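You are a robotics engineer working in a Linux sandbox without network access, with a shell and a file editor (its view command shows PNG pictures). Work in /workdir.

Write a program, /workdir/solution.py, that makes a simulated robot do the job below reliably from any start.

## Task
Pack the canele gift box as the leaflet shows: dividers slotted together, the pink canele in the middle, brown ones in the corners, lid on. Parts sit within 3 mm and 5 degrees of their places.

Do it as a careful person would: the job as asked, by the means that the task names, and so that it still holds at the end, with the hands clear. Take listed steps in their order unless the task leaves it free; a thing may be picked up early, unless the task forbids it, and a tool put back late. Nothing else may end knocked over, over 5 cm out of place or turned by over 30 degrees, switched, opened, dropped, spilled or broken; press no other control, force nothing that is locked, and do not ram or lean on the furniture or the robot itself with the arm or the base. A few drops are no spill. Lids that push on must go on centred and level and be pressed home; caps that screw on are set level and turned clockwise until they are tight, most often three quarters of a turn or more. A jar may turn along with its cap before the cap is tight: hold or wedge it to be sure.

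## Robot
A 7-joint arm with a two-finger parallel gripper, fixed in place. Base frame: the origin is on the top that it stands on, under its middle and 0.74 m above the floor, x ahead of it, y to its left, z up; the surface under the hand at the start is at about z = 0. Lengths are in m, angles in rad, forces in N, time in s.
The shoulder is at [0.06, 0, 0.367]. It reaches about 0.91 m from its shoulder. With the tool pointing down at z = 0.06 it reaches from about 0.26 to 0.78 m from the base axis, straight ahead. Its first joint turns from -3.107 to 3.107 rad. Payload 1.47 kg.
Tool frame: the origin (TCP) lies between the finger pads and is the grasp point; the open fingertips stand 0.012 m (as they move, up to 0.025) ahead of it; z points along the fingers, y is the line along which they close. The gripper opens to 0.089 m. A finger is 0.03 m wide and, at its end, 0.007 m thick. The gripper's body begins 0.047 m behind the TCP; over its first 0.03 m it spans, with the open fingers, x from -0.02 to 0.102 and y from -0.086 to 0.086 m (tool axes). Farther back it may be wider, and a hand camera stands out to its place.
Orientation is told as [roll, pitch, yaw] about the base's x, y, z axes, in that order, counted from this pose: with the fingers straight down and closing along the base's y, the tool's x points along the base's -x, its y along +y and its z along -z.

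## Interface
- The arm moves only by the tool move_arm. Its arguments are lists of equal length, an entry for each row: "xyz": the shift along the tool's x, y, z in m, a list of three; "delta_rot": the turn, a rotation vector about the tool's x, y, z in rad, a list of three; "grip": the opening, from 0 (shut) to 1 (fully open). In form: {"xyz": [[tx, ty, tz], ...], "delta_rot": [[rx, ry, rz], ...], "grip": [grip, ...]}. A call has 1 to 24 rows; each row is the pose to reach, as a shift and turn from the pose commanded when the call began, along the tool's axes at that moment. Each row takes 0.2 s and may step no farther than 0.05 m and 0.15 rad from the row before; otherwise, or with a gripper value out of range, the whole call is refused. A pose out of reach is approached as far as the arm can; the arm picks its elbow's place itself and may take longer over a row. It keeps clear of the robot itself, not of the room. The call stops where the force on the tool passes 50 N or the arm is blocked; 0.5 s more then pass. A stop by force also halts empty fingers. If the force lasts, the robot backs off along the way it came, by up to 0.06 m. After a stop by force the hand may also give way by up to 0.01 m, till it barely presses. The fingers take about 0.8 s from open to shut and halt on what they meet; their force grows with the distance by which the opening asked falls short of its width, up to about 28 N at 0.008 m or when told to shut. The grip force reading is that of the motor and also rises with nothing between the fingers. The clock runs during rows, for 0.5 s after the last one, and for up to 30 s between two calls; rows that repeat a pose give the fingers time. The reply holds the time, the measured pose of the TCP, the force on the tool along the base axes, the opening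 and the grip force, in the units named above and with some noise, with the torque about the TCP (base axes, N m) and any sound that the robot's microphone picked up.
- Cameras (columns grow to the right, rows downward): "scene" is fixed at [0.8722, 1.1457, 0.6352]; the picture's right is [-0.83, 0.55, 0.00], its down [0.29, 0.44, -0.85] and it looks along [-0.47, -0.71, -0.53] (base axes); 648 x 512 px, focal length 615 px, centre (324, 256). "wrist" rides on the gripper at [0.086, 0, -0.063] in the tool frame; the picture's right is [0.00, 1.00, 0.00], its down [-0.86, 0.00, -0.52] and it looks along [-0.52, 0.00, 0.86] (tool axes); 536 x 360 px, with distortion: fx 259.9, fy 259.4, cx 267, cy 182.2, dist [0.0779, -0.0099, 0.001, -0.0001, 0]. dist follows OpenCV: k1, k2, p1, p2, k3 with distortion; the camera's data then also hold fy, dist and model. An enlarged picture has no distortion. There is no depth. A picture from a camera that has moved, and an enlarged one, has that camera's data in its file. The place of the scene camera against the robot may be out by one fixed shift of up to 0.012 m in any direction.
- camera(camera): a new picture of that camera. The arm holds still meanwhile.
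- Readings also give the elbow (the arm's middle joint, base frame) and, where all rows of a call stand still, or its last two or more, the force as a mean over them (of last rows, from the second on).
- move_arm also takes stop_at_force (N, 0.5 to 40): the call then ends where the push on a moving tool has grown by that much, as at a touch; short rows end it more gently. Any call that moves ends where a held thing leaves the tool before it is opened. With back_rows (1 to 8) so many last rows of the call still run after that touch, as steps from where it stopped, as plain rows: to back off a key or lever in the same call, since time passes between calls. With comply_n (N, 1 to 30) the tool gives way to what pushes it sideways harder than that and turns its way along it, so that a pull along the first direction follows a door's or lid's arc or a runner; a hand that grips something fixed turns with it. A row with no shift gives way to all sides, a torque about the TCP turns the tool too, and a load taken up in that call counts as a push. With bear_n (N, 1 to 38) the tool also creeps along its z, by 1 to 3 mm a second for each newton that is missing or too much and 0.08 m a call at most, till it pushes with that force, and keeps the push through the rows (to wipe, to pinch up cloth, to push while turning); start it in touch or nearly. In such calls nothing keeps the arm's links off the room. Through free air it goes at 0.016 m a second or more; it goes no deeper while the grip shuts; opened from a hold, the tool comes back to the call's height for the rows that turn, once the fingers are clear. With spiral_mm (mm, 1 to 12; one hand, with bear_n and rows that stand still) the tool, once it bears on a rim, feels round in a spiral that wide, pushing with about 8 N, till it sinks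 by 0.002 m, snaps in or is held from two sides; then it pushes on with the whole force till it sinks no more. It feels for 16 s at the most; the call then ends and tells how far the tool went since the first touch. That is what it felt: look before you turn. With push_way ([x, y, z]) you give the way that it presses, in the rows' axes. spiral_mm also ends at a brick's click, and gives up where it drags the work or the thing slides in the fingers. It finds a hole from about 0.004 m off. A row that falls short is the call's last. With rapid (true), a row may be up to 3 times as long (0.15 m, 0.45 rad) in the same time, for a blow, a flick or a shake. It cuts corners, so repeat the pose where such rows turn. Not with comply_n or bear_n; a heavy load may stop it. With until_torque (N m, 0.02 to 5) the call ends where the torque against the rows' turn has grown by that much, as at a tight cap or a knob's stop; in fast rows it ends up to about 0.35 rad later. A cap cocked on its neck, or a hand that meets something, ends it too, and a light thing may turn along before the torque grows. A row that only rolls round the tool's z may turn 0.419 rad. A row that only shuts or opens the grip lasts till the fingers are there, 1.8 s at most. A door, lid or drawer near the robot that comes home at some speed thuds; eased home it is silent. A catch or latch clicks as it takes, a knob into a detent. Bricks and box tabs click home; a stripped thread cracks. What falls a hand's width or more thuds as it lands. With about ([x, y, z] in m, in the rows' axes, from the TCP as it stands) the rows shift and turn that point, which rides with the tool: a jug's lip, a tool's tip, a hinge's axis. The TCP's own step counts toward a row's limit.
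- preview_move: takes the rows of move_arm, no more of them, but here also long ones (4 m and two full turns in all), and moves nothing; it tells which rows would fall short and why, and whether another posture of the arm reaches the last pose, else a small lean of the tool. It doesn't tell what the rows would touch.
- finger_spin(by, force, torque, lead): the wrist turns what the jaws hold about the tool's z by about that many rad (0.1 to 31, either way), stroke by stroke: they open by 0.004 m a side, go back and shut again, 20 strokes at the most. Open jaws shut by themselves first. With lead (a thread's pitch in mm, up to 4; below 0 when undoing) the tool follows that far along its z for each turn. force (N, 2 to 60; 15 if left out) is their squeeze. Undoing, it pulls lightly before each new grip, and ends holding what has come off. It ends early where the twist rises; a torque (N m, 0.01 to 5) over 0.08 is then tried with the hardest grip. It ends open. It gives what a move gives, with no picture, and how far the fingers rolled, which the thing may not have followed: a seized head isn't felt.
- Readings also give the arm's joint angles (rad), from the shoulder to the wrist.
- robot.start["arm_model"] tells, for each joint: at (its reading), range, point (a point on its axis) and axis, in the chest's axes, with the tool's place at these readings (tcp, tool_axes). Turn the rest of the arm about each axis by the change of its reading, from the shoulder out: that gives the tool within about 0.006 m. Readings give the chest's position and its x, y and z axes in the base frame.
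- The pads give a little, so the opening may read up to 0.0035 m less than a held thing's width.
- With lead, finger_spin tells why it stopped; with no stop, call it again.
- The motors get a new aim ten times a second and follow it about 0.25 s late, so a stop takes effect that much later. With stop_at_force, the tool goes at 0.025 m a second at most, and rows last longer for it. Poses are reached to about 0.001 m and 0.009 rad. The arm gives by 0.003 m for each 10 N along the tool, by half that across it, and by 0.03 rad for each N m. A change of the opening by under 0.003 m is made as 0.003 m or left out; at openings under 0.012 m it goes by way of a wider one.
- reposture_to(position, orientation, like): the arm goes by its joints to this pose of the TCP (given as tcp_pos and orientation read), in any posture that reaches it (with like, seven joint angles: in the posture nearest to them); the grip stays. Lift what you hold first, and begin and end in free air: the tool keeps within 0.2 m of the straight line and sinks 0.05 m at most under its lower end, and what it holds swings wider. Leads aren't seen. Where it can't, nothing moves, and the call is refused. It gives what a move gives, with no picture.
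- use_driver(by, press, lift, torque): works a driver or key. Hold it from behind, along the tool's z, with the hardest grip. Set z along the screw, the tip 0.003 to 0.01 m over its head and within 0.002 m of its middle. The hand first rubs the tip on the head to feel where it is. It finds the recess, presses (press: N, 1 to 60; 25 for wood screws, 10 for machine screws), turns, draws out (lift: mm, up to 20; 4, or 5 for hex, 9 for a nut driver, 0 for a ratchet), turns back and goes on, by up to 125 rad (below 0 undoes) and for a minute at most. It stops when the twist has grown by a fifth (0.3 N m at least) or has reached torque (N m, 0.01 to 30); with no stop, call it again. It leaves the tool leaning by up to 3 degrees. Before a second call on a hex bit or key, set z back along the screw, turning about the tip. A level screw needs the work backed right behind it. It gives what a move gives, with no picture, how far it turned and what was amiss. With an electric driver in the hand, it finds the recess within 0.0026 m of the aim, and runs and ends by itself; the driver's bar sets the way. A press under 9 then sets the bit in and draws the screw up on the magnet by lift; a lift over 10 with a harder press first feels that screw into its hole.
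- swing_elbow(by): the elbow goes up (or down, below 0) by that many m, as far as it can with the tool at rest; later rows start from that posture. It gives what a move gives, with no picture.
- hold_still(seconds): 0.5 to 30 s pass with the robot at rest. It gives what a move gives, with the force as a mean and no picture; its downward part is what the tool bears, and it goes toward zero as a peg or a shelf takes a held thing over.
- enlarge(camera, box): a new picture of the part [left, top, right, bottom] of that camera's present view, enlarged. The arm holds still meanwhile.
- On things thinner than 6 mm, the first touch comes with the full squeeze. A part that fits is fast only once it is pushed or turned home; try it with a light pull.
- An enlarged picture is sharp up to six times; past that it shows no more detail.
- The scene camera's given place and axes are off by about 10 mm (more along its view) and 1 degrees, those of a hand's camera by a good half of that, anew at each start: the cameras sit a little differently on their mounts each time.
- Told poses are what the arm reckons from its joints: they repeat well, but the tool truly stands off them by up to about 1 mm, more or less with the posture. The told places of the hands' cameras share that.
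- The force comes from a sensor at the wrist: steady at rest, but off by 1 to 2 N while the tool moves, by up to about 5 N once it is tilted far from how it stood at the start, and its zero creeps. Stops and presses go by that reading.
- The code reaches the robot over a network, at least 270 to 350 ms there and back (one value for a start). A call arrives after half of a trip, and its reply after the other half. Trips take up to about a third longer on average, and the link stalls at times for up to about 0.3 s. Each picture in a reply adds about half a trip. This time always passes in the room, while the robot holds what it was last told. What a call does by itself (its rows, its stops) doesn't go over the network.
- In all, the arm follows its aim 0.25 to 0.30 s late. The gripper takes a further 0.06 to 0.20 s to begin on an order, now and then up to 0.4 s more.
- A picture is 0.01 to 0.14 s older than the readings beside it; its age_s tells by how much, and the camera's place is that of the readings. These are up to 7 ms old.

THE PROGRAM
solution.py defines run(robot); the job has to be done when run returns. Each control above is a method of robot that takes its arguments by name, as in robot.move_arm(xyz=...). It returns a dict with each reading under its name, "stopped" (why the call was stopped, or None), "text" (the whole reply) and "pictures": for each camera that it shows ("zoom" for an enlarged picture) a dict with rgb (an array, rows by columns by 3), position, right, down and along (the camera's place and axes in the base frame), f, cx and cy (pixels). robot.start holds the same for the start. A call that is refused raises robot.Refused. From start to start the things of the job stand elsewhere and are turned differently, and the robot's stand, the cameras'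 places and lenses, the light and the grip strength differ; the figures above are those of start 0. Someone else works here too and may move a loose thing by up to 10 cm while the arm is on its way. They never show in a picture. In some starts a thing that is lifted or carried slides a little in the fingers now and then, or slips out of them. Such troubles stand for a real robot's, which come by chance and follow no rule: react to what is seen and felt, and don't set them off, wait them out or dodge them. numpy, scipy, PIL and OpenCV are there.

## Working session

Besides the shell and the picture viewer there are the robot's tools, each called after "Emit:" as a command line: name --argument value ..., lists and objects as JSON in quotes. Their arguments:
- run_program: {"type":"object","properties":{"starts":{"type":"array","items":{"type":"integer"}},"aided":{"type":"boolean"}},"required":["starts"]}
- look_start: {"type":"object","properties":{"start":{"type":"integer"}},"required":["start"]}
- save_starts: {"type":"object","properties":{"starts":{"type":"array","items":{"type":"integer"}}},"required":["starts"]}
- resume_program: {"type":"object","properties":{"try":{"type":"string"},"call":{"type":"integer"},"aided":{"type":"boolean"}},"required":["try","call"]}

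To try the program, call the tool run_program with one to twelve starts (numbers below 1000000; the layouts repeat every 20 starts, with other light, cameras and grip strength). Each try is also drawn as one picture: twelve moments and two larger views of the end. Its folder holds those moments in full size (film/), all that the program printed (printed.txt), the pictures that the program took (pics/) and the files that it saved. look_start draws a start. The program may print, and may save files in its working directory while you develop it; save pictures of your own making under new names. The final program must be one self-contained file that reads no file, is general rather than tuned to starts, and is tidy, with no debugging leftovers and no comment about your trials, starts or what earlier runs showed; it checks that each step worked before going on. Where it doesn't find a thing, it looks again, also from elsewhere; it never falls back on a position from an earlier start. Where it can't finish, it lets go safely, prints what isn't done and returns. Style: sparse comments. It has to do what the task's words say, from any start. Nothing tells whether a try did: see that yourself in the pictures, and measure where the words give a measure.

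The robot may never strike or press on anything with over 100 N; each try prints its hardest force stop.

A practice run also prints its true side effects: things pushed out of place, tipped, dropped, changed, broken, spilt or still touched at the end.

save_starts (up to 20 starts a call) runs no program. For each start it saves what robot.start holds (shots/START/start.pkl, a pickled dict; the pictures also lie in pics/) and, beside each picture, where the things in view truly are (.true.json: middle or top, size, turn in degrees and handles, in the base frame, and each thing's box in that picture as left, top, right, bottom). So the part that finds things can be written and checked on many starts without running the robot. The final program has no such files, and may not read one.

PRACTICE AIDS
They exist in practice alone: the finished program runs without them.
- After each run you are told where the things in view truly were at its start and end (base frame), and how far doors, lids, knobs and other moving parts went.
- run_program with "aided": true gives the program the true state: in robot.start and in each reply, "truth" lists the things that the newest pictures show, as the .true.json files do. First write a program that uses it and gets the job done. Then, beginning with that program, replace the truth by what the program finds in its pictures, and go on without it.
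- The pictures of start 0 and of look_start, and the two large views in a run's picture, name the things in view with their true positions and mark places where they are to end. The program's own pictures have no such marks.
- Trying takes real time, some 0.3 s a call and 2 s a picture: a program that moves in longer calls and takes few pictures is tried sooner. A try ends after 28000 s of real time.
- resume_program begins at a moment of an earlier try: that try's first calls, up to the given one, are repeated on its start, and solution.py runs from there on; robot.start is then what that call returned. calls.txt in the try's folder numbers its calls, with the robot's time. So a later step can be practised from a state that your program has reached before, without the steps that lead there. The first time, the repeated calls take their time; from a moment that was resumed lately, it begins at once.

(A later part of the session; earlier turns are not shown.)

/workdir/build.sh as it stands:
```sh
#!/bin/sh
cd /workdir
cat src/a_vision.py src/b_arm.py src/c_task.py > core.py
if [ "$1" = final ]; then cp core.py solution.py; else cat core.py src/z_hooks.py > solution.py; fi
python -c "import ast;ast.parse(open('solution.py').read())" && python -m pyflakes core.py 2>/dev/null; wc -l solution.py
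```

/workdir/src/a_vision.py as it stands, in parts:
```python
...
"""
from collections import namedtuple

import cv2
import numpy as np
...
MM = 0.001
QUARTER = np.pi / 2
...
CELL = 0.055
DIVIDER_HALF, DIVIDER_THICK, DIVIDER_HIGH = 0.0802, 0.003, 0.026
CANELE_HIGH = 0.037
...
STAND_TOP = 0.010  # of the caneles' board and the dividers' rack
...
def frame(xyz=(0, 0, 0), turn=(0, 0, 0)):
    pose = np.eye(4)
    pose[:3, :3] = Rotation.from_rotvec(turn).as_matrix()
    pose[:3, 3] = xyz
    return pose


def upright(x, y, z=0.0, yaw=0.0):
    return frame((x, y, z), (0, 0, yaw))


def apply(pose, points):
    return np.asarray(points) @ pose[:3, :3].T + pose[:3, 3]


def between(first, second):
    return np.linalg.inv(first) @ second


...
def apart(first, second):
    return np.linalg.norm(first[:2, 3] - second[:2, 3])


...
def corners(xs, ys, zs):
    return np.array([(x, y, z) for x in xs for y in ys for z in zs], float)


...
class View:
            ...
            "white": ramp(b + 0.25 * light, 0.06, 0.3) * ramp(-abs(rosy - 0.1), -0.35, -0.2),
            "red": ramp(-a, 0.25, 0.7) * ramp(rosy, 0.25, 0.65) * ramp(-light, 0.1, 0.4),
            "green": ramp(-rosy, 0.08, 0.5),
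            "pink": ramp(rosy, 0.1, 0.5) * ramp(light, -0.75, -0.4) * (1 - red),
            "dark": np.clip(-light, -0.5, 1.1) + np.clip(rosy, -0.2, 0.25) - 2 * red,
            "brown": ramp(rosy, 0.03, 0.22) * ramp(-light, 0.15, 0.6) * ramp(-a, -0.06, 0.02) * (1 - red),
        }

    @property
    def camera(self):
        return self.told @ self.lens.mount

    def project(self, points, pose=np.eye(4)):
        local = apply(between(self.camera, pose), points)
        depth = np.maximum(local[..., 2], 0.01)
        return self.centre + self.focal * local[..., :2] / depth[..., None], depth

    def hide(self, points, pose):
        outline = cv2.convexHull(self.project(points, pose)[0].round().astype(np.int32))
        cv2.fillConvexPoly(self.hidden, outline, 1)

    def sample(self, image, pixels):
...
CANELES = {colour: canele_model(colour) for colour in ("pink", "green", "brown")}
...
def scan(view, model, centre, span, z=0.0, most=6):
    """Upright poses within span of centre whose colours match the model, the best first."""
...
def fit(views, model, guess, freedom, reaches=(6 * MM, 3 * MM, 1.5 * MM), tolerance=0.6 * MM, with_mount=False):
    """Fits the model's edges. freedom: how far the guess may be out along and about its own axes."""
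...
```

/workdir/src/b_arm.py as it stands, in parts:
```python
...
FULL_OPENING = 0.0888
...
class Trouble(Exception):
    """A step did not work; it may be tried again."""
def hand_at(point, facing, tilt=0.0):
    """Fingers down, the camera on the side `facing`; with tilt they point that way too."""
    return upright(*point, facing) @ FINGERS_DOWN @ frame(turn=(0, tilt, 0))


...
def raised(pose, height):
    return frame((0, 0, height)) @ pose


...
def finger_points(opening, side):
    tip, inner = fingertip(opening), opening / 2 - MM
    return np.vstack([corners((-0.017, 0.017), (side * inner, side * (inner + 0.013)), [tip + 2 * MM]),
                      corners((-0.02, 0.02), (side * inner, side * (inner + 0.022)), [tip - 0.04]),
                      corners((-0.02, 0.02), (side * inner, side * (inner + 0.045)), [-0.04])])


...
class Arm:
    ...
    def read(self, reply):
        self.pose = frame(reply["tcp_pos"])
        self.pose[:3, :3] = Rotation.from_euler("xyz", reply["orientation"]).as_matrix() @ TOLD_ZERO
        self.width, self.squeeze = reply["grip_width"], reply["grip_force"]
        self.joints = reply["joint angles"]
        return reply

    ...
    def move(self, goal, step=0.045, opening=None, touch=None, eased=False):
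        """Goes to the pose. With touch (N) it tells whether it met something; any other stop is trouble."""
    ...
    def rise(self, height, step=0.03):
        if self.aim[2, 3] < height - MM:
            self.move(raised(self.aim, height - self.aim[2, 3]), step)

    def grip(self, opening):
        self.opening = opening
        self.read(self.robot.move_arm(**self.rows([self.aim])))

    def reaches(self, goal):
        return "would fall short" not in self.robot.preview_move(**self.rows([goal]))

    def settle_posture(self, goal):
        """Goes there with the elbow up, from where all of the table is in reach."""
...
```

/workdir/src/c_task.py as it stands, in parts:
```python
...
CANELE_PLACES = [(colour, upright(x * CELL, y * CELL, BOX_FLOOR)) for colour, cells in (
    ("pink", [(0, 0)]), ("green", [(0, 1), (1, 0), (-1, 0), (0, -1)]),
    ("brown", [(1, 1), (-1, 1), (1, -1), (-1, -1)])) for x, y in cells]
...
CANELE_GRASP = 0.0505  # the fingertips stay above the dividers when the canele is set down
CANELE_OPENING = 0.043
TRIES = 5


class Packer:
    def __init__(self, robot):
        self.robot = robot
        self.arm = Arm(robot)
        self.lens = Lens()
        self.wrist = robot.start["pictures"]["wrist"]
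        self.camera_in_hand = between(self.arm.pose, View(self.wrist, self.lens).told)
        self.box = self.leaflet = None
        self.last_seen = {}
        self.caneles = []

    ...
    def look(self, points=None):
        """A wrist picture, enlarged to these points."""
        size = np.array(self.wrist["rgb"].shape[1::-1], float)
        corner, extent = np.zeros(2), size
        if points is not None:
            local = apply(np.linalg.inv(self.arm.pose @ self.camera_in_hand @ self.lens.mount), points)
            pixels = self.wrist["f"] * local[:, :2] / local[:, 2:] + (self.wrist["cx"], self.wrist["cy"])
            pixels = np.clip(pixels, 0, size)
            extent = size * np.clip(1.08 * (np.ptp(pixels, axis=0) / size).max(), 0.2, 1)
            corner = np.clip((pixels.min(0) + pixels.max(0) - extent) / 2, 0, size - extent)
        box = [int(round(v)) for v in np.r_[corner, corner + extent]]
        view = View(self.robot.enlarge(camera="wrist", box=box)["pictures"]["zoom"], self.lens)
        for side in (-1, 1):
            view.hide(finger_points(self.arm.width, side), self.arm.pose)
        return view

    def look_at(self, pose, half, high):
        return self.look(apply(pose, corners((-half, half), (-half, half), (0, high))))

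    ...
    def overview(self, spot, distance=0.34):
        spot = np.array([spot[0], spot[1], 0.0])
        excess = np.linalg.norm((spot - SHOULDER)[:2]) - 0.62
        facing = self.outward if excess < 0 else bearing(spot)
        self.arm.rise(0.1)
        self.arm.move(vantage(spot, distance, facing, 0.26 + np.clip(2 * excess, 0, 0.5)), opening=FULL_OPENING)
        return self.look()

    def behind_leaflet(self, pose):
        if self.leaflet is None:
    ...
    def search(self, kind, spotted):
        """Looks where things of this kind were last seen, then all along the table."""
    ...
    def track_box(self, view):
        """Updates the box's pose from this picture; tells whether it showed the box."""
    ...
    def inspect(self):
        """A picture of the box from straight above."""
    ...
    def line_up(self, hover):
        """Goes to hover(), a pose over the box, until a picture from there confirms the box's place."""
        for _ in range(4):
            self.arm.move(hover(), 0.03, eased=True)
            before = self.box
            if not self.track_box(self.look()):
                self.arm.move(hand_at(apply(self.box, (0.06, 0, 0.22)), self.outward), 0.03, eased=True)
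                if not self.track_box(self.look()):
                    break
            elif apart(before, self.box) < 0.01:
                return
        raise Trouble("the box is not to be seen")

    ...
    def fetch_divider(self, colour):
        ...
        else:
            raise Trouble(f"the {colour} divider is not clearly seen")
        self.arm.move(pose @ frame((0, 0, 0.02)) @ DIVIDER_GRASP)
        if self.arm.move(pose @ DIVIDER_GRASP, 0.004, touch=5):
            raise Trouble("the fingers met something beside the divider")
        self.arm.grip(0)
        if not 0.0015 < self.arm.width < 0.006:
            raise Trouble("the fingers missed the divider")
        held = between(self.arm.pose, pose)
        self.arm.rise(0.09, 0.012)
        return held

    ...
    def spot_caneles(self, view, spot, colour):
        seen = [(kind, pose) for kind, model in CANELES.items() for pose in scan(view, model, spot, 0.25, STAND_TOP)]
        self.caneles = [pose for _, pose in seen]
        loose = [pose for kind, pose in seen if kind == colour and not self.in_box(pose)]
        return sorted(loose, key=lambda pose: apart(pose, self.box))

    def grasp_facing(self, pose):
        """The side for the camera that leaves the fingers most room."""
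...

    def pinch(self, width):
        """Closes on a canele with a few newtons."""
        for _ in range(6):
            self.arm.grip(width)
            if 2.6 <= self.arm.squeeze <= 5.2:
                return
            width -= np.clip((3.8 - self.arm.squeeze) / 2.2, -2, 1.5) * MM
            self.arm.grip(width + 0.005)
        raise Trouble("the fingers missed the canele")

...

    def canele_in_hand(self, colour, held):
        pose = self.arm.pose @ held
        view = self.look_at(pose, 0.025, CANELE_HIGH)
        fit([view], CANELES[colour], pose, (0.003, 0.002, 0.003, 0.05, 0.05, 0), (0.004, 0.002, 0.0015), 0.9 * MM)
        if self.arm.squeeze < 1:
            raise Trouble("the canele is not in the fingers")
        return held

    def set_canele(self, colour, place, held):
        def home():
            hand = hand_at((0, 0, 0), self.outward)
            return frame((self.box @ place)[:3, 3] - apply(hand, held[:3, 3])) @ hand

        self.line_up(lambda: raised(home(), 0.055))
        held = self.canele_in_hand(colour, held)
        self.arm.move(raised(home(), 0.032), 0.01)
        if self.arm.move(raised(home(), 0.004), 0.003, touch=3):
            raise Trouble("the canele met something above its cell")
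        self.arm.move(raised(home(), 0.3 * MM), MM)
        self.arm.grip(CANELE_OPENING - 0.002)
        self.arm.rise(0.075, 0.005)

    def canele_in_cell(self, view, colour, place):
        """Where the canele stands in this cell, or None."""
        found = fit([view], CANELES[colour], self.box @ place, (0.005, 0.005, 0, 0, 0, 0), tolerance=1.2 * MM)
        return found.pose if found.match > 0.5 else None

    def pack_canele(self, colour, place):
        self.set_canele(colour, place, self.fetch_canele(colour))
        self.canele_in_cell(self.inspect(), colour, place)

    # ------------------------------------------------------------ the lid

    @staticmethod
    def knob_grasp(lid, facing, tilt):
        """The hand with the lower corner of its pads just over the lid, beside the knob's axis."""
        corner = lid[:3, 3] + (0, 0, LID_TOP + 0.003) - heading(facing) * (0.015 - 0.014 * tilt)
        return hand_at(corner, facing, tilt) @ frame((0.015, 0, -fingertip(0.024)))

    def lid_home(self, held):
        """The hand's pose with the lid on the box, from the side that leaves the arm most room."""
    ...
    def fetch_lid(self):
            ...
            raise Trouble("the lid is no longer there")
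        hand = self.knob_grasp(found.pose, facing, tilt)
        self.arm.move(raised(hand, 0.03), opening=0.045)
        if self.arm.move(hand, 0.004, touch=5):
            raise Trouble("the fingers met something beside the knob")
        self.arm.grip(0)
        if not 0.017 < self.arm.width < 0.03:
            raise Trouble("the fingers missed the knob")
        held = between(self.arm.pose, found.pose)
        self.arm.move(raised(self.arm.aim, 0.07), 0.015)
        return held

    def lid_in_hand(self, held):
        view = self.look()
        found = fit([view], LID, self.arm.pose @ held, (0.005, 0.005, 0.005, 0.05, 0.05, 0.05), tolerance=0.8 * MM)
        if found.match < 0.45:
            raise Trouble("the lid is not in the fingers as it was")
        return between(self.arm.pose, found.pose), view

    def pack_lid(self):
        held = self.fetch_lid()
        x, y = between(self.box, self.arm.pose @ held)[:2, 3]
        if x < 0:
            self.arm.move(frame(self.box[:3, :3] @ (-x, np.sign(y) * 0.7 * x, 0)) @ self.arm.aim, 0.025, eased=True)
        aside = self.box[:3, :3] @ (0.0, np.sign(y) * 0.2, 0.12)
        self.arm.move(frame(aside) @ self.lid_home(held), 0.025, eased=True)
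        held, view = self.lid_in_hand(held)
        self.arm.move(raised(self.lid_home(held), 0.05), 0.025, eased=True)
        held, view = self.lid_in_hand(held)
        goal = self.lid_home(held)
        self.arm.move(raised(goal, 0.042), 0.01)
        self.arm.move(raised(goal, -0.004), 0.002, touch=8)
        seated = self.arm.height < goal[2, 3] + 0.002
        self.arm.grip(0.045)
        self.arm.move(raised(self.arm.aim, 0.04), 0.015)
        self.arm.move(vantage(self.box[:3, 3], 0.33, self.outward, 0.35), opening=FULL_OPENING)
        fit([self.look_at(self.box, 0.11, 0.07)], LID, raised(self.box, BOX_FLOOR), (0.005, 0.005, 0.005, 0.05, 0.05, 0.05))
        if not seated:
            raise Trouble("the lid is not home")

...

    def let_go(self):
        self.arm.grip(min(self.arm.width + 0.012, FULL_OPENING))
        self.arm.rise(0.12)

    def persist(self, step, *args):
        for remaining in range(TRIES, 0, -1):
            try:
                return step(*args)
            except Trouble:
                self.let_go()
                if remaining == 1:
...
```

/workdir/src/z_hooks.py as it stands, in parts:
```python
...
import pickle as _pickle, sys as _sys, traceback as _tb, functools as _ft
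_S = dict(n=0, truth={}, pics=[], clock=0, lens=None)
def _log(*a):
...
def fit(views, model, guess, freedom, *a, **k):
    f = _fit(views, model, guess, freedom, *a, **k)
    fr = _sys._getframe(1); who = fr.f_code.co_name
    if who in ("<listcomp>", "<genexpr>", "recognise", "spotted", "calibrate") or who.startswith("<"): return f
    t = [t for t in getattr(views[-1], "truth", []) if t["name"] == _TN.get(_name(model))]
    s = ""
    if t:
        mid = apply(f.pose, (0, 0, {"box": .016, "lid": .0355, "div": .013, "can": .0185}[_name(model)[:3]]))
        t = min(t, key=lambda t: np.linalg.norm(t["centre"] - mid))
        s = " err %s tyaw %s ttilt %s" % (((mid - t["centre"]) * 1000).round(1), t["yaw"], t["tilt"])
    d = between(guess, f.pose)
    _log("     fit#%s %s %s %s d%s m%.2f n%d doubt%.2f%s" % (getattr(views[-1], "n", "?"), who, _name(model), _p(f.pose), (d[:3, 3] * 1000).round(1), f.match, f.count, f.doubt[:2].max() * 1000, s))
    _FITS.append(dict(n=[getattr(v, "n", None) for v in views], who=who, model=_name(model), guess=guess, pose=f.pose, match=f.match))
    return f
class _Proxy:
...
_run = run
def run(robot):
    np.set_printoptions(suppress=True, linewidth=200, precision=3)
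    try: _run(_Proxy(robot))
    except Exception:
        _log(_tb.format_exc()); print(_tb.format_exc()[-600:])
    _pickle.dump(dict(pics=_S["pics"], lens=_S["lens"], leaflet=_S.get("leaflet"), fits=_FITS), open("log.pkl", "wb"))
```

```bash
cd /workdir; cat runs/016_*/out.txt | sort -s -k1,1 | sed 's/(1\.[0-9])//g'
```

```text
d29.5 pl 32.0/7.3 32.0/6.7 32.4/7.1 32.4/6.9 32.0/6.9 32.0/6.8 32.0/7.3 32.0/7.6 32.4/7.4 32.4/7.6 32.0/7.4 32.0/7.0 32.4/7.1 32.4/6.7
d29.5 ma 32.0/7.4 32.0/7.2 32.0/6.9 32.0/6.9 32.0/7.3 32.0/7.9 32.0/7.2 32.0/7.4 32.0/7.2 32.0/7.0 32.0/8.2 32.0/6.9 32.0/6.7 32.0/7.1
d29.5 pl 32.4/5.8 32.4/6.0 32.4/5.9 32.4/5.6 32.4/5.4 32.4/6.0 32.1/7.4 32.4/5.5 32.4/5.9 32.4/5.9 32.4/5.7 32.4/6.1 32.4/5.9 32.4/5.5
d29.5 ma 32.1/5.6 32.1/5.9 32.1/6.1 32.1/5.9 32.1/5.9 32.1/6.3 32.1/6.4 32.1/6.3 32.1/5.8 32.1/5.8 32.1/5.9 32.1/6.5 32.1/6.6 32.1/6.1
d29.5 pl 32.4/5.8 32.0/6.4 32.0/7.2 32.4/6.4 32.0/6.9 32.0/6.7 32.0/6.9 32.0/6.8 32.0/7.1 32.0/7.0 32.0/6.4 32.0/6.7 32.0/6.6 32.0/7.2
d29.5 ma 32.0/7.4(2.1) 32.0/5.7 32.0/7.2 32.0/6.1 32.0/6.1 32.0/7.0 32.0/6.1 32.0/7.3 32.0/5.8 32.4/5.1 32.0/6.6 32.0/6.4 32.0/6.6 32.0/6.1
d29.5 pl 32.4/5.6(2.4) 32.4/6.1 32.4/5.1 32.4/5.6 32.4/5.5 32.4/5.8 32.4/5.2 32.4/5.8 32.4/5.6 32.4/4.8 32.4/5.6 32.4/5.4 32.4/5.5 32.4/5.1
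d29.5 ma 32.4/5.5 32.4/5.5 32.4/5.1 32.4/5.8 32.4/5.9 32.4/5.6 32.4/5.2 32.4/5.7 32.4/5.1 32.4/5.8 32.0/5.2 32.0/5.6 32.0/6.0 32.0/5.2
d30.0 pl 31.6/5.1 31.6/5.7 31.6/3.6 31.6/4.6 31.6/3.3 31.6/5.2 31.6/3.8 31.6/4.7 31.6/4.0 31.6/5.4 31.6/3.3 31.6/5.0 31.6/4.2 31.6/5.5
d30.0 pl 32.0/6.1(2.3) 32.0/5.6 32.0/6.1 32.0/6.0 32.0/6.3 32.4/4.0 32.0/5.1 32.0/6.5 32.4/3.8 32.4/3.6 32.0/4.9 32.0/5.5 32.0/5.7 31.6/7.4
d30.0 ma 31.6/6.0 31.6/7.3 32.0/4.2 31.6/5.1 31.6/5.4 31.6/5.7 32.0/3.9 31.6/4.8 31.6/5.1 31.6/5.7 32.0/4.0 32.0/5.4 31.6/5.0 31.6/5.4
d30.0 be 31.6/3.4 31.6/3.3 30.4/0.2(2.6S) 30.4/0.7 30.4/0.4 30.4/0.1 30.4/0.0 30.4/0.1 30.4/0.1 30.4/0.1 30.4/0.1 30.4/0.0 30.4/0.0 30.4/0.2
d30.0 pl 32.1/0.9 32.1/0.1 31.5/0.7 31.5/0.3 30.3/0.0 30.3/1.1 30.3/0.7 30.9/0.5 30.0/0.6 29.7/0.3 29.7/0.0 30.0/0.1 30.0/0.5 30.0/0.0
d30.0 pl 32.1/4.3 32.1/4.5 32.1/4.0 32.1/4.1 32.1/4.2 32.1/4.8 32.1/4.4 32.1/4.2 32.1/4.5 32.1/4.8 32.1/4.5 32.1/3.9 32.1/4.0 32.1/4.4
d30.0 ma 32.1/5.0 32.1/4.4 32.1/5.1 32.1/6.1 32.4/3.9 32.1/4.1 32.1/4.7 32.1/4.6 32.1/4.5 32.1/4.6 32.1/4.8 32.1/4.1 32.1/5.1 32.1/4.8
d30.0 be 31.5/3.3 31.2/4.6 31.5/3.7 31.5/2.2 31.2/3.8 31.5/3.3 31.5/2.9 30.9/8.4 31.2/3.3 31.5/3.0 31.2/3.8 31.5/3.2 31.5/2.7 31.2/1.7(2.2)
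d30.0 pl 32.0/4.1 31.6/5.1 31.6/3.3 31.6/4.8 31.6/4.1 31.6/5.0 31.6/3.8 31.6/4.8 31.6/3.6 31.6/5.7 31.6/4.0 31.6/5.3 31.6/4.2 31.2/7.1
d30.0 pl 31.6/9.9(2.1) 32.4/3.6 32.0/4.7 32.0/5.5 32.0/6.4(2.0) 32.0/4.5 32.0/5.1 32.0/5.3 32.0/7.1 32.4/4.3 32.0/4.5 32.0/6.2 32.0/4.0 32.0/4.8
d30.0 ma 32.0/6.3 32.0/6.1 32.4/4.4 32.4/4.8 32.0/5.4 32.0/5.4 32.0/6.5 32.4/4.1 32.4/5.2 32.0/4.8 32.0/5.5 32.0/5.5 32.4/4.7 32.0/5.3
d30.0 be 31.2/3.9 31.2/3.8 31.2/3.2 31.2/3.5 31.2/2.4 31.2/2.5 31.2/2.9 31.2/2.8 31.2/3.5 31.2/2.6 31.2/2.8 31.2/2.3 31.2/2.8 31.2/2.9
d30.0 pl 32.0/3.1 32.0/3.2 31.6/4.3 31.6/3.2 32.0/2.9 31.6/3.8 31.6/3.8 32.0/3.2 31.6/3.8 31.6/3.3 32.0/3.3 31.6/4.4 31.6/3.4 31.6/3.1
d30.0 pl 32.0/5.1 32.4/3.4 32.0/5.3 32.4/3.5 32.0/4.4 32.4/4.4 32.0/4.3 32.4/3.9 32.0/5.0 32.4/4.1 32.0/4.4 32.4/3.2 32.0/5.1 32.4/3.5
d30.0 ma 32.0/3.7 32.0/4.5 32.0/3.5 31.6/4.3 32.0/3.2 31.6/4.9 32.0/3.2 31.6/4.7 32.0/3.7 31.6/4.9 32.0/4.1 31.6/4.7 32.0/3.7 31.6/4.5
d30.0 be 31.6/3.3 31.6/2.2 31.6/2.8 31.6/2.8 31.6/3.1 31.6/2.9 31.6/2.8 31.6/2.6 31.6/2.4 31.6/2.9 31.6/2.8 31.6/3.4 31.6/2.6 31.2/3.3
shallow pl [33.2:33.2/0.0] [32.8:33.2/0.0] [32.4:32.8/1.2] 33.2/0.7 32.8/1.3 33.2/0.8 33.2/0.8 32.8/1.2 33.2/1.0 33.2/0.6 32.8/1.4 32.8/1.2 33.2/0.6 32.8/2.1 32.8/0.1 33.2/0.9 32.8/1.2
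shallow ma [33.2:33.2/0.3] [32.8:32.8/1.0] [32.4:33.2/0.2] [32.0:32.8/1.3] 32.8/2.1 32.4/0.1(2.1S) 32.8/0.2 32.4/1.2 32.4/0.6 32.8/0.2 32.4/1.5 32.4/1.0 32.8/0.7 32.4/1.5 32.4/0.9 32.8/0.7 32.4/1.2 32.4/0.5
shallow ma [33.2:33.6/0.4] [32.8:33.2/1.1] 33.2/1.0 33.6/0.2 33.2/1.3 33.2/0.1 33.6/1.2 33.2/1.3 33.2/0.4 33.6/0.4 33.2/1.1 33.2/0.7 33.2/1.5 33.2/1.2 33.6/1.1 33.2/1.3
shallow pl [33.2:33.6/0.3] [32.8:33.3/1.8] 33.6/0.5 33.3/1.2 33.6/0.0 33.3/1.8 33.6/0.7 33.3/2.1 33.3/0.7 33.3/1.7 33.6/0.9 33.3/1.5 33.6/1.5 33.3/1.6 33.3/0.6 33.3/1.3
shallow ma [33.2:33.6/0.0] [32.8:33.3/0.9] [32.4:32.7/1.7] 33.3/1.0 32.7/2.1 33.3/1.2 32.7/1.3 33.3/0.8 32.7/1.7 33.3/1.2 32.7/0.9 33.3/0.5 32.7/1.8 33.3/0.9 32.7/1.6 33.3/0.4 32.7/1.9
shallow ma [33.2:33.6/0.7] [32.8:33.3/0.8] [32.4:33.3/2.3] 33.3/1.1(2.2S) 33.3/0.9 32.7/1.4 33.3/0.8 32.7/1.7 33.3/0.8 32.7/1.7 33.3/1.1 32.7/1.5 33.3/1.1 32.7/1.4 33.3/0.6 32.7/1.4 33.3/0.5
shallow pl [33.2:33.5/0.1] [32.8:33.1/1.2] 33.1/0.8 33.5/1.2 33.1/1.5 33.1/1.2 33.5/0.6 33.1/0.8 33.1/1.0 33.1/1.9 33.1/1.2 33.5/0.8 33.1/1.8 33.5/1.0 33.1/1.0 33.1/0.9
shallow ma [33.2:33.1/0.0] [32.8:32.8/1.5] 33.1/1.1 33.1/1.1 33.1/0.6 32.8/1.7 33.1/0.9 33.1/0.8 33.1/0.2 32.8/0.8 33.1/0.9 33.1/0.3 33.1/0.2 33.1/0.3 33.1/0.0 32.8/0.7
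shallow ma [33.2:33.5/0.1] [32.8:33.1/0.7] [32.4:32.8/1.6] 33.1/1.5 33.1/1.9 32.4/0.0(2.1S) 32.4/0.1 32.4/0.2 32.4/0.1 32.4/0.1 32.4/0.0 32.4/0.1 32.4/0.0 32.4/0.1 32.4/0.0 32.4/0.0 32.4/0.0
shallow pl [33.2:32.8/0.1] [32.8:32.8/0.1] [32.4:32.8/0.1] [32.0:32.4/1.6] 32.8/1.2 32.4/2.2 32.4/1.0 32.4/1.6 32.4/0.6 32.8/0.6 32.4/1.4 32.4/0.7 32.8/0.3 32.0/1.7 32.4/0.7 32.4/0.4 32.0/1.6 32.4/1.1
shallow ma [33.2:33.2/0.8] [32.8:33.2/0.4] [32.4:32.8/1.2] 33.2/0.5 32.8/1.8 33.2/1.3 33.2/0.5 32.8/1.8 32.8/1.4 33.2/1.0 32.8/2.1 32.8/0.3 33.2/0.9 32.8/1.5 32.8/1.1 33.2/1.0 32.8/1.7
shallow ma [33.2:33.6/0.2] [32.8:33.2/1.7] 33.6/0.5 33.2/2.0 33.2/0.6 33.6/0.9 33.2/1.3 33.2/0.6 33.6/1.1 33.2/1.7 33.2/1.1 33.6/0.7 33.2/1.3 33.2/1.3 33.6/0.7 33.2/1.1
```

```bash
cd /workdir && cp -r src src_v1 && python - <<'EOF'
import re
p='src/a_vision.py'; s=open(p).read()
s=s.replace('''from collections import namedtuple
''','''from collections import namedtuple
from copy import copy
''')
s=s.replace('''    def hide(self, points, pose):
        outline = cv2.convexHull(self.project(points, pose)[0].round().astype(np.int32))
        cv2.fillConvexPoly(self.hidden, outline, 1)
''','''    def without(self, points, pose):
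        """The same view with all that lies behind the hull of these points hidden."""
        view = copy(self)
        outline = cv2.convexHull(self.project(points, pose)[0].round().astype(np.int32))
        view.hidden = cv2.fillConvexPoly(self.hidden.copy(), outline, 1)
        return view
''')
open(p,'w').write(s)

p='src/b_arm.py'; s=open(p).read()
s=s.replace('''    def reaches(self, goal):''','''    @property
    def holding(self):
        return self.squeeze > 1.5 and self.width > MM

    def reaches(self, goal):''')
s=s.rstrip('\n')+'''

    def unwind(self):
        """Near the base the first and third joints wind up against each other."""
        if abs(self.joints[2]) > 0.5:
            self.settle_posture(self.aim)
'''
open(p,'w').write(s)

p='src/c_task.py'; s=open(p).read()
s=s.replace('''            view.hide(finger_points(self.arm.width, side), self.arm.pose)''','''            view = view.without(finger_points(self.arm.width, side), self.arm.pose)''')
s=s.replace('''opening=FULL_OPENING)
        return self.look()
''','''opening=FULL_OPENING)
        self.arm.unwind()
        return self.look()
''')
s=s.replace('''opening=FULL_OPENING)
            before = self.box
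''','''opening=FULL_OPENING)
            self.arm.unwind()
            before = self.box
''')
s=s.replace('''        self.box = self.leaflet = None
''','''        self.box = self.leaflet = self.taken_at = None
''')
s=s.replace('''CANELE_OPENING = 0.043
''','''CANELE_OPENING = 0.043
PINCH = {"pink": 0.0291, "green": 0.0297, "brown": 0.0297}
''')
s=s.replace('''        held = between(self.arm.pose, pose)
        self.arm.rise(0.09, 0.012)''','''        self.taken_at = self.arm.aim
        held = between(self.arm.pose, pose)
        self.arm.rise(0.09, 0.012)''')
a=s.index('    def pinch(self'); b=s.index('    # ------------------------------------------------------------ the lid')
s=s[:a]+'''    def canele_in_hand(self, colour, held):
        """The pose between the fingers as the camera sees it, or None."""
        pose = self.arm.pose @ held
        found = fit([self.look_at(pose, 0.028, CANELE_HIGH)], CANELES[colour], pose,
                    (0.003, 0.001, 0.003, 0.01, 0.08, 0), tolerance=0.9 * MM)
        return between(self.arm.pose, found.pose) if found.match > 0.45 else None

    def take_canele(self, colour, pose, facing):
        """Closes on it and returns its pose in the hand, as reckoned and as seen."""
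        hand = hand_at(pose[:3, 3] + (0, 0, CANELE_GRASP), facing)
        self.arm.move(raised(hand, 0.016), 0.02, opening=CANELE_OPENING)
        if self.arm.move(hand, 0.002, touch=3):
            raise Trouble("the fingers met something beside the canele")
        self.arm.grip(PINCH[colour])
        if not self.arm.holding:
            raise Trouble("the fingers missed the canele")
        self.taken_at = self.arm.aim
        held = between(self.arm.pose, upright(*pose[:3, 3], facing))
        held[1, 3] = 0
        return held, self.canele_in_hand(colour, held)

    def fetch_canele(self, colour):
        model = CANELES[colour]
        pose = self.search("canele", lambda view, spot: self.spot_caneles(view, spot, colour))[0]
        facing = self.grasp_facing(pose)
        self.arm.move(hand_at(pose[:3, 3] + (0, 0, 0.085), facing), opening=CANELE_OPENING)
        view = self.look_at(pose, 0.035, CANELE_HIGH)
        poses = scan(view, model, pose[:2, 3], 0.02, STAND_TOP, 1)
        if not poses:
            raise Trouble(f"the {colour} canele is no longer there")
        rough = fit([view], model, poses[0], (0.01, 0.01, 0.008, 0, 0, 0), tolerance=0.9 * MM)
        level = STAND_TOP if rough.pose[2, 3] > STAND_TOP / 2 else 0.0
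        found = fit([view], model, upright(*rough.pose[:2, 3], level), (0.005, 0.005, 0, 0, 0, 0), tolerance=0.9 * MM)
        if found.match < 0.6:
            raise Trouble(f"the {colour} canele does not stand upright")
        grasp = self.take_canele(colour, found.pose, facing)
        self.arm.rise(CANELE_GRASP + 0.06, 0.01)
        return grasp

    def canele_home(self, place, held):
        hand = hand_at((0, 0, 0), self.outward)
        return frame((self.box @ place)[:3, 3] - apply(hand, held[:3, 3])) @ hand

    def set_canele(self, goal):
        if self.arm.move(raised(goal, 0.005), 0.003, touch=3):
            raise Trouble("the canele met something above its cell")
        self.arm.move(raised(goal, -0.3 * MM), 0.7 * MM, touch=2.5)
        self.arm.grip(CANELE_OPENING - 0.002)
        self.arm.rise(0.075, 0.005)

    def canele_in_cell(self, view, colour, place):
        """Where the canele stands in this cell, or None."""
        cell = self.box @ place
        for k in range(4):
            side = cell @ upright(0, 0, 0, k * QUARTER)
            if between(side, view.camera)[0, 3] > CELL / 2:
                view = view.without(corners(CELL / 2 + np.array([-0.002, 0.002]), (-0.04, 0.04), (0, DIVIDER_HIGH)), side)
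        found = fit([view], CANELES[colour], cell, (0.005, 0.005, 0, 0, 0, 0), tolerance=MM)
        return found.pose if found.match > 0.5 else None

    def centre_canele(self, colour, place):
        """Looks at the canele in its cell and moves it to the middle if it stands off."""
        for _ in range(4):
            view = self.line_up(lambda: hand_at((self.box @ place)[:3, 3] + (0, 0, 0.09), self.outward))
            pose = self.canele_in_cell(view, colour, place)
            if pose is None:
                break
            if apart(pose, self.box @ place) < 0.002:
                return
            held, _ = self.take_canele(colour, pose, self.outward)
            self.arm.rise(self.arm.height + 0.005, 0.002)
            self.set_canele(self.canele_home(place, held))
        raise Trouble(f"the {colour} canele does not stand in the middle of its cell")

    def pack_canele(self, colour, place):
        held, seen = self.fetch_canele(colour)
        self.line_up(lambda: raised(self.canele_home(place, held), 0.055))
        now = self.canele_in_hand(colour, held)
        if not self.arm.holding:
            raise Trouble("the canele is not in the fingers")
        goal = self.canele_home(place, held)
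        self.arm.move(raised(goal, 0.04), 0.01)
        self.set_canele(goal)
        self.centre_canele(colour, place)

'''+s[b:]
s=s.replace('''            if not self.track_box(self.look()):
                self.arm.move(hand_at''','''            view = self.look()
            if not self.track_box(view):
                self.arm.move(hand_at''')
s=s.replace('''            elif apart(before, self.box) < 0.01:
                return
''','''            elif apart(before, self.box) < 0.01:
                return view
''')
s=s.replace('''        held = between(self.arm.pose, found.pose)
        self.arm.move(raised(self.arm.aim, 0.07), 0.015)''','''        self.taken_at = self.arm.aim
        held = between(self.arm.pose, found.pose)
        self.arm.move(raised(self.arm.aim, 0.07), 0.015)''')
s=s.replace('''    def pack_lid(self):
        held = self.fetch_lid()''','''    def pack_lid(self):
        view = self.inspect()
        [self.canele_in_cell(view, *place) for place in CANELE_PLACES]
        held = self.fetch_lid()''')
s=s.replace('''    def let_go(self):
        self.arm.grip(''','''    def let_go(self):
        """Puts back what is in the fingers and lifts the hand."""
        if self.arm.holding and self.taken_at is not None:
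            try:
                self.arm.rise(self.taken_at[2, 3] + 0.06, 0.01)
                self.arm.move(raised(self.taken_at, 0.06), 0.025, eased=True)
                self.arm.move(self.taken_at, 0.002, touch=3)
            except Trouble:
                pass
        self.arm.grip(''')
open(p,'w').write(s)

p='src/z_hooks.py'; s=open(p).read()
s=s.replace('''    if who in ("<listcomp>", "<genexpr>", "recognise", "spotted", "calibrate") or who.startswith("<"): return f''','''    if who in ("recognise", "spotted", "calibrate") or who.startswith("<"): return f''')
s=s.replace('''    try: _run(_Proxy(robot))
''','''    try:
        if _LEAFLET: robot.enlarge(camera="scene", box=[250, 80, 560, 350])
        _run(_Proxy(robot))
''').replace('_S = dict(','_LEAFLET = 1\n_S = dict(',1)
open(p,'w').write(s)
EOF
./build.sh
```

```text
1122 solution.py
```

Emit:
run_program --starts '[1]' --aided true

```text
start 1: the program ran to its end; ended at 645 s after 358 calls; force stops 0; side effects: none; picture: runs/017_start1/film.png
truly, at the start (base frame, m): paulownia box middle [0.405, 0.373, 0.016], turned 83.0 degrees; box divider middle [0.414, 0.524, 0.023], turned -174.0 degrees; box divider middle [0.41, 0.557, 0.023], turned -174.0 degrees; box divider middle [0.407, 0.591, 0.023], turned -174.0 degrees; box divider middle [0.403, 0.625, 0.023], turned -174.0 degrees; plain canele middle [0.33, 0.045, 0.029], turned 21.0 degrees; plain canele middle [0.325, 0.13, 0.029], turned 107.0 degrees; plain canele middle [0.325, 0.205, 0.029], turned 124.0 degrees; plain canele middle [0.4, 0.055, 0.029], turned 141.0 degrees; matcha canele middle [0.4, 0.13, 0.029], turned 158.0 degrees; matcha canele middle [0.4, 0.205, 0.029], turned 175.0 degrees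; matcha canele middle [0.475, 0.055, 0.029], turned -168.0 degrees; matcha canele middle [0.475, 0.13, 0.029], turned -151.0 degrees; berry canele middle [0.475, 0.205, 0.029], turned -134.0 degrees; wooden box lid middle [0.396, 0.768, 0.036], turned 178.0 degrees; canele box leaflet middle [0.158, 0.382, 0.133], turned 89.0 degrees
truly, at the end (base frame, m): paulownia box middle [0.404, 0.372, 0.016], turned 83.0 degrees; box divider middle [0.431, 0.369, 0.019], turned -97.0 degrees; box divider middle [0.377, 0.375, 0.019], turned -97.0 degrees; box divider middle [0.407, 0.398, 0.019], turned 173.0 degrees; box divider middle [0.401, 0.345, 0.019], turned 173.0 degrees; plain canele middle [0.33, 0.044, 0.029], turned 20.0 degrees; plain canele middle [0.356, 0.433, 0.025], turned 107.0 degrees; plain canele middle [0.463, 0.42, 0.025], turned 126.0 degrees; plain canele middle [0.454, 0.31, 0.024], turned 141.0 degrees; matcha canele middle [0.459, 0.365, 0.025], turned 158.0 degrees; matcha canele middle [0.411, 0.426, 0.025], turned 175.0 degrees; matcha canele middle [0.398, 0.318, 0.025], turned -168.0 degrees; matcha canele middle [0.35, 0.378, 0.025], turned -150.0 degrees; berry canele middle [0.404, 0.372, 0.025], turned -134.0 degrees; wooden box lid middle [0.396, 0.768, 0.036], turned 178.0 degrees; canele board middle [0.4, 0.13, 0.005], turned 90.0 degrees
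T 273 pack_canele the brown canele does not stand in the middle of its cell
T 290 pack_canele the canele met something above its cell
T 310 pack_canele the canele met something above its cell
T 330 pack_canele the canele met something above its cell
T 351 pack_canele the canele met something above its cell
Stopped, as the canele met something above its cell. Not done: a brown canele, a brown canele, the lid.
```

```bash
cd /workdir; R=runs/017_start1; grep -E "STEP|TROUBLE|REFUSED|repo|in_cell|in_hand can|/29\.[0-9] g" $R/out.txt | cut -c1-150 | awk '/\/29\./{ if(p!=1) print; p=1; next} /STEP/{p=0} {print}' | head -70; sed -n '/STEP pack_lid/,$p' $R/out.txt | grep -v in_cell | cut -c1-200 | head -50; ls $R/pics | head -3
```

```text
STEP get_bearings
   2 repo t5 [341.7 405.1 365.2] F[-0.4, 0.7, -0.1] w88.8/-1.0 g0.1 q3=0.07  
STEP pack_divider white
STEP pack_divider white
STEP pack_divider red
STEP pack_divider red
STEP pack_canele pink
   100 repo t186 [361.6 214.4 255.8] F[0.4, -0.2, -0.2] w88.8/-1.0 g0.1 q3=-0.52  
   106 move t195 [474.2 204.4  60.6] F[0.0, 0.1, 0.4] w31.6/29.1 g6.2 q3=-0.42  
     fit#107 canele_in_hand can-pink [472.9 204.7 8.6 y-7.0 t2.4] d[-1.9  0.3 -1.4] m0.85 n17 doubt0.56 err [-1.4  0.7 -2. ] tyaw -134.0 ttilt 0
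     fit#111 canele_in_hand can-pink [403.2 372.2 60.1 y-7.0 t1.3] d[-0.4 -0.3 -1. ] m0.91 n20 doubt0.57 err [-0.4  0.1 -1.4] tyaw -134.0 ttilt 0
     fit#118 canele_in_cell can-pink [403.6 371.8 6.0 y-6.9 t0.0] d[-0.3 -0.2  0. ] m0.91 n29 doubt0.26 err [-0.4 -0.2 -0.5] tyaw -134.0 ttilt 0
STEP pack_canele green
   121 repo t221 [439.2 209.9 255.5] F[0.2, -0.1, -0.4] w88.8/-1.0 g0.1 q3=-0.10  
   127 move t229 [401.  204.9  60.6] F[-0.1, 0.0, 0.5] w32.0/29.7 g8.2 q3=-0.03  
     fit#128 canele_in_hand can-green [398.9 204.8 9.3 y-6.9 t3.1] d[-1.2 -0.5 -0.7] m0.90 n19 doubt0.53 err [-0.1 -0.3 -1.3] tyaw 175.0 ttilt 0
     fit#132 canele_in_hand can-green [408.8 426.1 58.0 y-6.9 t4.0] d[-1.8 -0.5 -2.5] m0.87 n20 doubt0.48 err [-0.9  0.  -2.6] tyaw 175.0 ttilt 0
     fit#139 canele_in_cell can-green [411.6 426.0 6.0 y-6.9 t0.0] d[ 1.1 -0.6  0. ] m0.83 n25 doubt0.26 err [ 0.6  0.  -0.5] tyaw 175.0 ttilt 0
STEP pack_canele green
   147 move t262 [400.1 130.4  60.4] F[-0.1, 0.2, 0.5] w31.6/29.7 g5.0 q3=-0.17  
     fit#148 canele_in_hand can-green [399.1 130.5 9.7 y-6.9 t2.9] d[-1.  -0.2 -0.3] m0.90 n18 doubt0.51 err [ 0.   0.4 -0.8] tyaw 158.0 ttilt 0
     fit#152 canele_in_hand can-green [458.3 364.3 60.7 y-6.9 t2.2] d[-0.3 -0.2 -0.6] m0.80 n16 doubt0.53 err [-0.1  0.2 -0.8] tyaw 158.0 ttilt 0
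     fit#159 canele_in_cell can-green [459.0 365.1 6.0 y-6.9 t0.0] d[ 0.3 -0.6  0. ] m0.73 n22 doubt0.27 err [ 0.   0.1 -0.5] tyaw 158.0 ttilt 0
STEP pack_canele green
   167 move t299 [474.8 129.8  60.6] F[-0.2, 0.2, 0.3] w32.0/29.7 g7.0 q3=-0.36  
     fit#168 canele_in_hand can-green [473.4 129.8 8.6 y-6.9 t2.2] d[-1.7 -0.  -1.4] m0.95 n20 doubt0.54 err [-0.9 -0.3 -1.9] tyaw -151.0 ttilt 0
     fit#172 canele_in_hand can-green [347.4 378.8 58.3 y-6.3 t2.9] d[-1.4 -0.1 -3.1] m0.75 n18 doubt0.56 err [-0.7  0.5 -3.2] tyaw -150.0 ttilt 1
     fit#179 canele_in_cell can-green [350.4 378.2 6.0 y-6.9 t0.0] d[ 1.  -0.1  0. ] m0.73 n22 doubt0.27 err [ 0.4  0.2 -0.5] tyaw -150.0 ttilt 0
STEP pack_canele green
   182 repo t326 [439.5 135.6 255.6] F[0.8, 0.2, -0.1] w88.8/-1.0 g0.1 q3=-0.36  
   188 move t334 [475.4  55.   60.5] F[0.3, 0.3, 0.5] w32.0/29.7 g6.2 q3=-0.30  
     fit#189 canele_in_hand can-green [473.7 55.1 8.5 y-6.9 t2.6] d[-1.3 -0.2 -1.5] m1.00 n21 doubt0.52 err [-0.5  0.1 -2. ] tyaw -168.0 ttilt 0
     fit#193 canele_in_hand can-green [397.2 317.5 59.1 y-6.9 t0.8] d[-0.9 -0.7 -1.3] m0.95 n21 doubt0.58 err [-0.6  0.5 -1.4] tyaw -168.0 ttilt 1
     fit#200 canele_in_cell can-green [398.2 317.7 6.0 y-6.9 t0.0] d[0.7 0.1 0. ] m0.77 n23 doubt0.26 err [ 0.2 -0.3 -0.5] tyaw -168.0 ttilt 0
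STEP pack_canele brown
   203 repo t360 [435.9  57.8 255.9] F[0.6, 0.0, -0.3] w88.8/-1.0 g0.0 q3=-0.60  
   209 move t370 [325.9 205.4  60.6] F[0.0, 0.6, 0.4] w32.0/29.7 g6.6 q3=-0.20  
     fit#210 canele_in_hand can-brown [322.0 206.1 7.4 y-6.9 t0.6] d[-3.  -0.  -2.6] m0.76 n16 doubt0.70 err [-2.8  1.  -3.1] tyaw 124.0 ttilt 0
     fit#214 canele_in_hand can-brown [463.5 420.9 58.2 y-6.9 t3.4] d[-2.1 -0.4 -2.6] m0.74 n17 doubt0.58 err [-0.5 -0.3 -2.4] tyaw 124.0 ttilt 0
     fit#221 canele_in_cell can-brown [467.3 418.1 6.0 y-6.9 t0.0] d[ 2.5 -1.9  0. ] m0.60 n18 doubt0.29 err [ 2.3 -1.9 -0.5] tyaw 125.0 ttilt 0
     fit#225 canele_in_hand can-brown [463.4 417.1 2.7 y-6.9 t0.7] d[-3.7 -1.5 -3.3] m0.57 n13 doubt1.04 err [-2.4 -1.  -3.8] tyaw 126.0 ttilt 0
     fit#232 canele_in_cell can-brown [465.3 418.5 6.0 y-6.9 t0.0] d[ 0.4 -1.4  0. ] m0.59 n19 doubt0.31 err [ 2.3 -1.5 -0.5] tyaw 126.0 ttilt 0
STEP pack_canele brown
   240 move t423 [325.3 130.2  60.9] F[0.0, 0.1, 0.7] w32.0/29.7 g6.8 q3=-0.48  
     fit#241 canele_in_hand can-brown [322.0 130.1 7.5 y-6.9 t1.0] d[-3.  -0.5 -2.5] m0.77 n17 doubt0.62 err [-2.7  0.  -3. ] tyaw 107.0 ttilt 0
     fit#245 canele_in_hand can-brown [354.6 433.5 60.2 y-6.5 t2.3] d[-1.8 -0.3 -1. ] m0.76 n16 doubt0.66 err [-1.6  0.4 -1.4] tyaw 107.0 ttilt 0
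     fit#252 canele_in_cell can-brown [356.5 431.9 6.0 y-7.0 t0.0] d[ 0.5 -1.   0. ] m0.73 n22 doubt0.30 err [ 0.5 -1.1 -0.5] tyaw 107.0 ttilt 0
STEP pack_canele brown
   255 repo t450 [284.8 133.7 255.7] F[0.4, 0.2, -0.5] w88.8/-1.0 g0.2 q3=-0.29  
   261 move t458 [399.1  55.7  60.5] F[0.1, 0.4, 0.1] w32.4/29.7 g6.7 q3=-0.50  
     fit#262 canele_in_hand can-brown [397.5 55.6 8.0 y-7.0 t1.0] d[-2.2 -0.3 -2. ] m0.76 n16 doubt0.62 err [-2.2 -0.3 -2.5] tyaw 141.0 ttilt 0
     fit#266 canele_in_hand can-brown [453.8 311.6 61.2 y-7.0 t0.4] d[1.  0.4 0.4] m0.68 n15 doubt0.70 err [0.9 1.6 0.7] tyaw 141.0 ttilt 0
     fit#273 canele_in_cell can-brown [451.5 314.1 6.0 y-6.8 t0.0] d[-1.1  3.   0. ] m0.38 n12 doubt0.49 err [-1.5  4.1 -0.5] tyaw 141.0 ttilt 0
TROUBLE pack_canele the brown canele does not stand in the middle of its cell call 273
STEP pack_canele brown
   277 repo t485 [363.   57.8 256. ] F[0.6, 0.2, -0.2] w88.8/-1.0 g0.0 q3=-0.70  
   283 move t494 [329.9  45.3  60.2] F[0.2, 0.7, 0.5] w32.4/29.7 g7.2 q3=-2.54  
     fit#284 canele_in_hand can-brown [328.0 45.5 7.8 y-6.8 t1.8] d[-1.5 -0.1 -2.2] m0.71 n15 doubt0.83 err [-1.4  0.5 -2.7] tyaw 21.0 ttilt 0
     fit#288 canele_in_hand can-brown [450.0 311.4 57.3 y-6.8 t2.8] d[-1.9  0.2 -3.6] m0.46 n11 doubt1.00 err [-2.1  0.1 -3.2] tyaw 21.0 ttilt 0
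TROUBLE pack_canele the canele met something above its cell call 290
STEP pack_canele brown
   303 move t535 [329.1  44.8  60.2] F[0.2, 0.7, 0.5] w32.4/29.7 g7.0 q3=-0.43  
     fit#304 canele_in_hand can-brown [326.8 44.9 7.3 y-6.9 t0.9] d[-2.6 -0.2 -2.7] m0.77 n17 doubt0.75 err [-3.5 -0.  -3.2] tyaw 21.0 ttilt 0
     fit#308 canele_in_hand can-brown [454.2 311.5 60.2 y-6.9 t0.2] d[ 1.5  0.4 -0.9] m0.68 n15 doubt0.74 err [ 1.2  0.4 -1.3] tyaw 21.0 ttilt 0
TROUBLE pack_canele the canele met something above its cell call 310
STEP pack_canele brown
   323 move t575 [329.1  45.1  60.9] F[0.4, 0.6, 0.0] w32.0/29.7 g8.3 q3=-0.44  
     fit#324 canele_in_hand can-brown [325.9 45.5 6.4 y-6.8 t1.2] d[-3.4  0.1 -3.6] m0.77 n17 doubt0.66 err [-3.8  0.5 -4.1] tyaw 20.0 ttilt 0
     fit#328 canele_in_hand can-brown [458.8 309.2 63.5 y-6.9 t1.0] d[ 5.9 -1.   2.7] m0.64 n14 doubt0.66 err [ 5.1 -0.9  2. ] tyaw 20.0 ttilt 0
TROUBLE pack_canele the canele met something above its cell call 330
000_scene.json
000_scene.png
000_wrist.json
```

```bash
cd /workdir && ls runs/017_start1/pics | grep png | tr '\n' ' ' | cut -c1-900; cat runs/017_start1/pics/$(ls runs/017_start1/pics | grep zoom.json | sed -n 5p) | head -c 600; cat dev/off.py | head -30; grep -n enlarge runs/017_start1/calls.txt | head -3
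```

```text
000_scene.png 000_wrist.png 001_zoom.png 005_zoom.png 007_zoom.png 011_zoom.png 014_zoom.png 016_zoom.png 019_zoom.png 021_zoom.png 024_zoom.png 026_zoom.png 034_zoom.png 035_zoom.png 045_zoom.png 047_zoom.png 050_zoom.png 058_zoom.png 059_zoom.png 068_zoom.png 070_zoom.png 073_zoom.png 080_zoom.png 082_zoom.png 095_zoom.png 098_zoom.png 100_zoom.png 107_zoom.png 108_zoom.png 124_zoom.png 127_zoom.png 129_zoom.png 134_zoom.png 138_zoom.png 139_zoom.png 147_zoom.png 151_zoom.png 153_zoom.png 158_zoom.png 161_zoom.png 162_zoom.png 170_zoom.png 174_zoom.png 176_zoom.png 180_zoom.png 184_zoom.png 185_zoom.png 193_zoom.png 196_zoom.png 198_zoom.png 203_zoom.png 206_zoom.png 207_zoom.png 215_zoom.png 219_zoom.png 221_zoom.png 226_zoom.png 229_zoom.png 230_zoom.png 238_zoom.png 242_zoom.png 244_zoom.png 249_zoom.png 252_zoom.png 253_zoom.png 261_zoom.png 265_zoom.png 272_zoom.png 276_zoom.png 2
{"position": [0.5388, 0.4192, 0.2628], "right": [-0.1152, -0.9934, 0.0024], "down": [-0.8509, 0.0999, 0.5156], "along": [-0.5125, 0.0573, -0.8568], "f": 412.3, "cx": 157.8, "cy": 233.8, "age_s": 0.027}import json,glob,cv2,numpy as np,pickle,os
from scipy.spatial.transform import Rotation as Rot
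np.set_printoptions(suppress=True,linewidth=200,precision=4)
def load(f):
    f=glob.glob(f+'*.png')[0] if not f.endswith('.png') else f
    d=json.load(open(f[:-4]+'.json'))
    d={k:(np.array(v) if isinstance(v,list) else v) for k,v in d.items()}
    d['rgb']=cv2.imread(f)[:,:,::-1].copy(); d['file']=f
    return d
def proj(d,P,m=np.zeros(6)):
    R=np.array([d['right'],d['down'],d['along']]); R=Rot.from_matrix(R).as_matrix()
    c=((P-d['position'])@R.T-m[3:6])@Rot.from_rotvec(m[:3]).as_matrix()
    x,y=c[...,0]/c[...,2],c[...,1]/c[...,2]
    if 'dist' in d:
        k1,k2,p1,p2,k3=d['dist']; r=x*x+y*y; s=1+k1*r+k2*r*r
        x,y=x*s+2*p1*x*y+p2*(r+2*x*x),y*s+p1*(r+2*y*y)+2*p2*x*y
    k=1+(m[6] if len(m)>6 else 0)
    return np.stack([d['f']*x*k+d['cx'],d.get('fy',d['f'])*y*k+d['cy']],-1)
def rz(a): return Rot.from_rotvec([0,0,a]).as_matrix()
1:1 0.2 s enlarge
4:4 5.7 s enlarge
6:6 8.8 s enlarge
```

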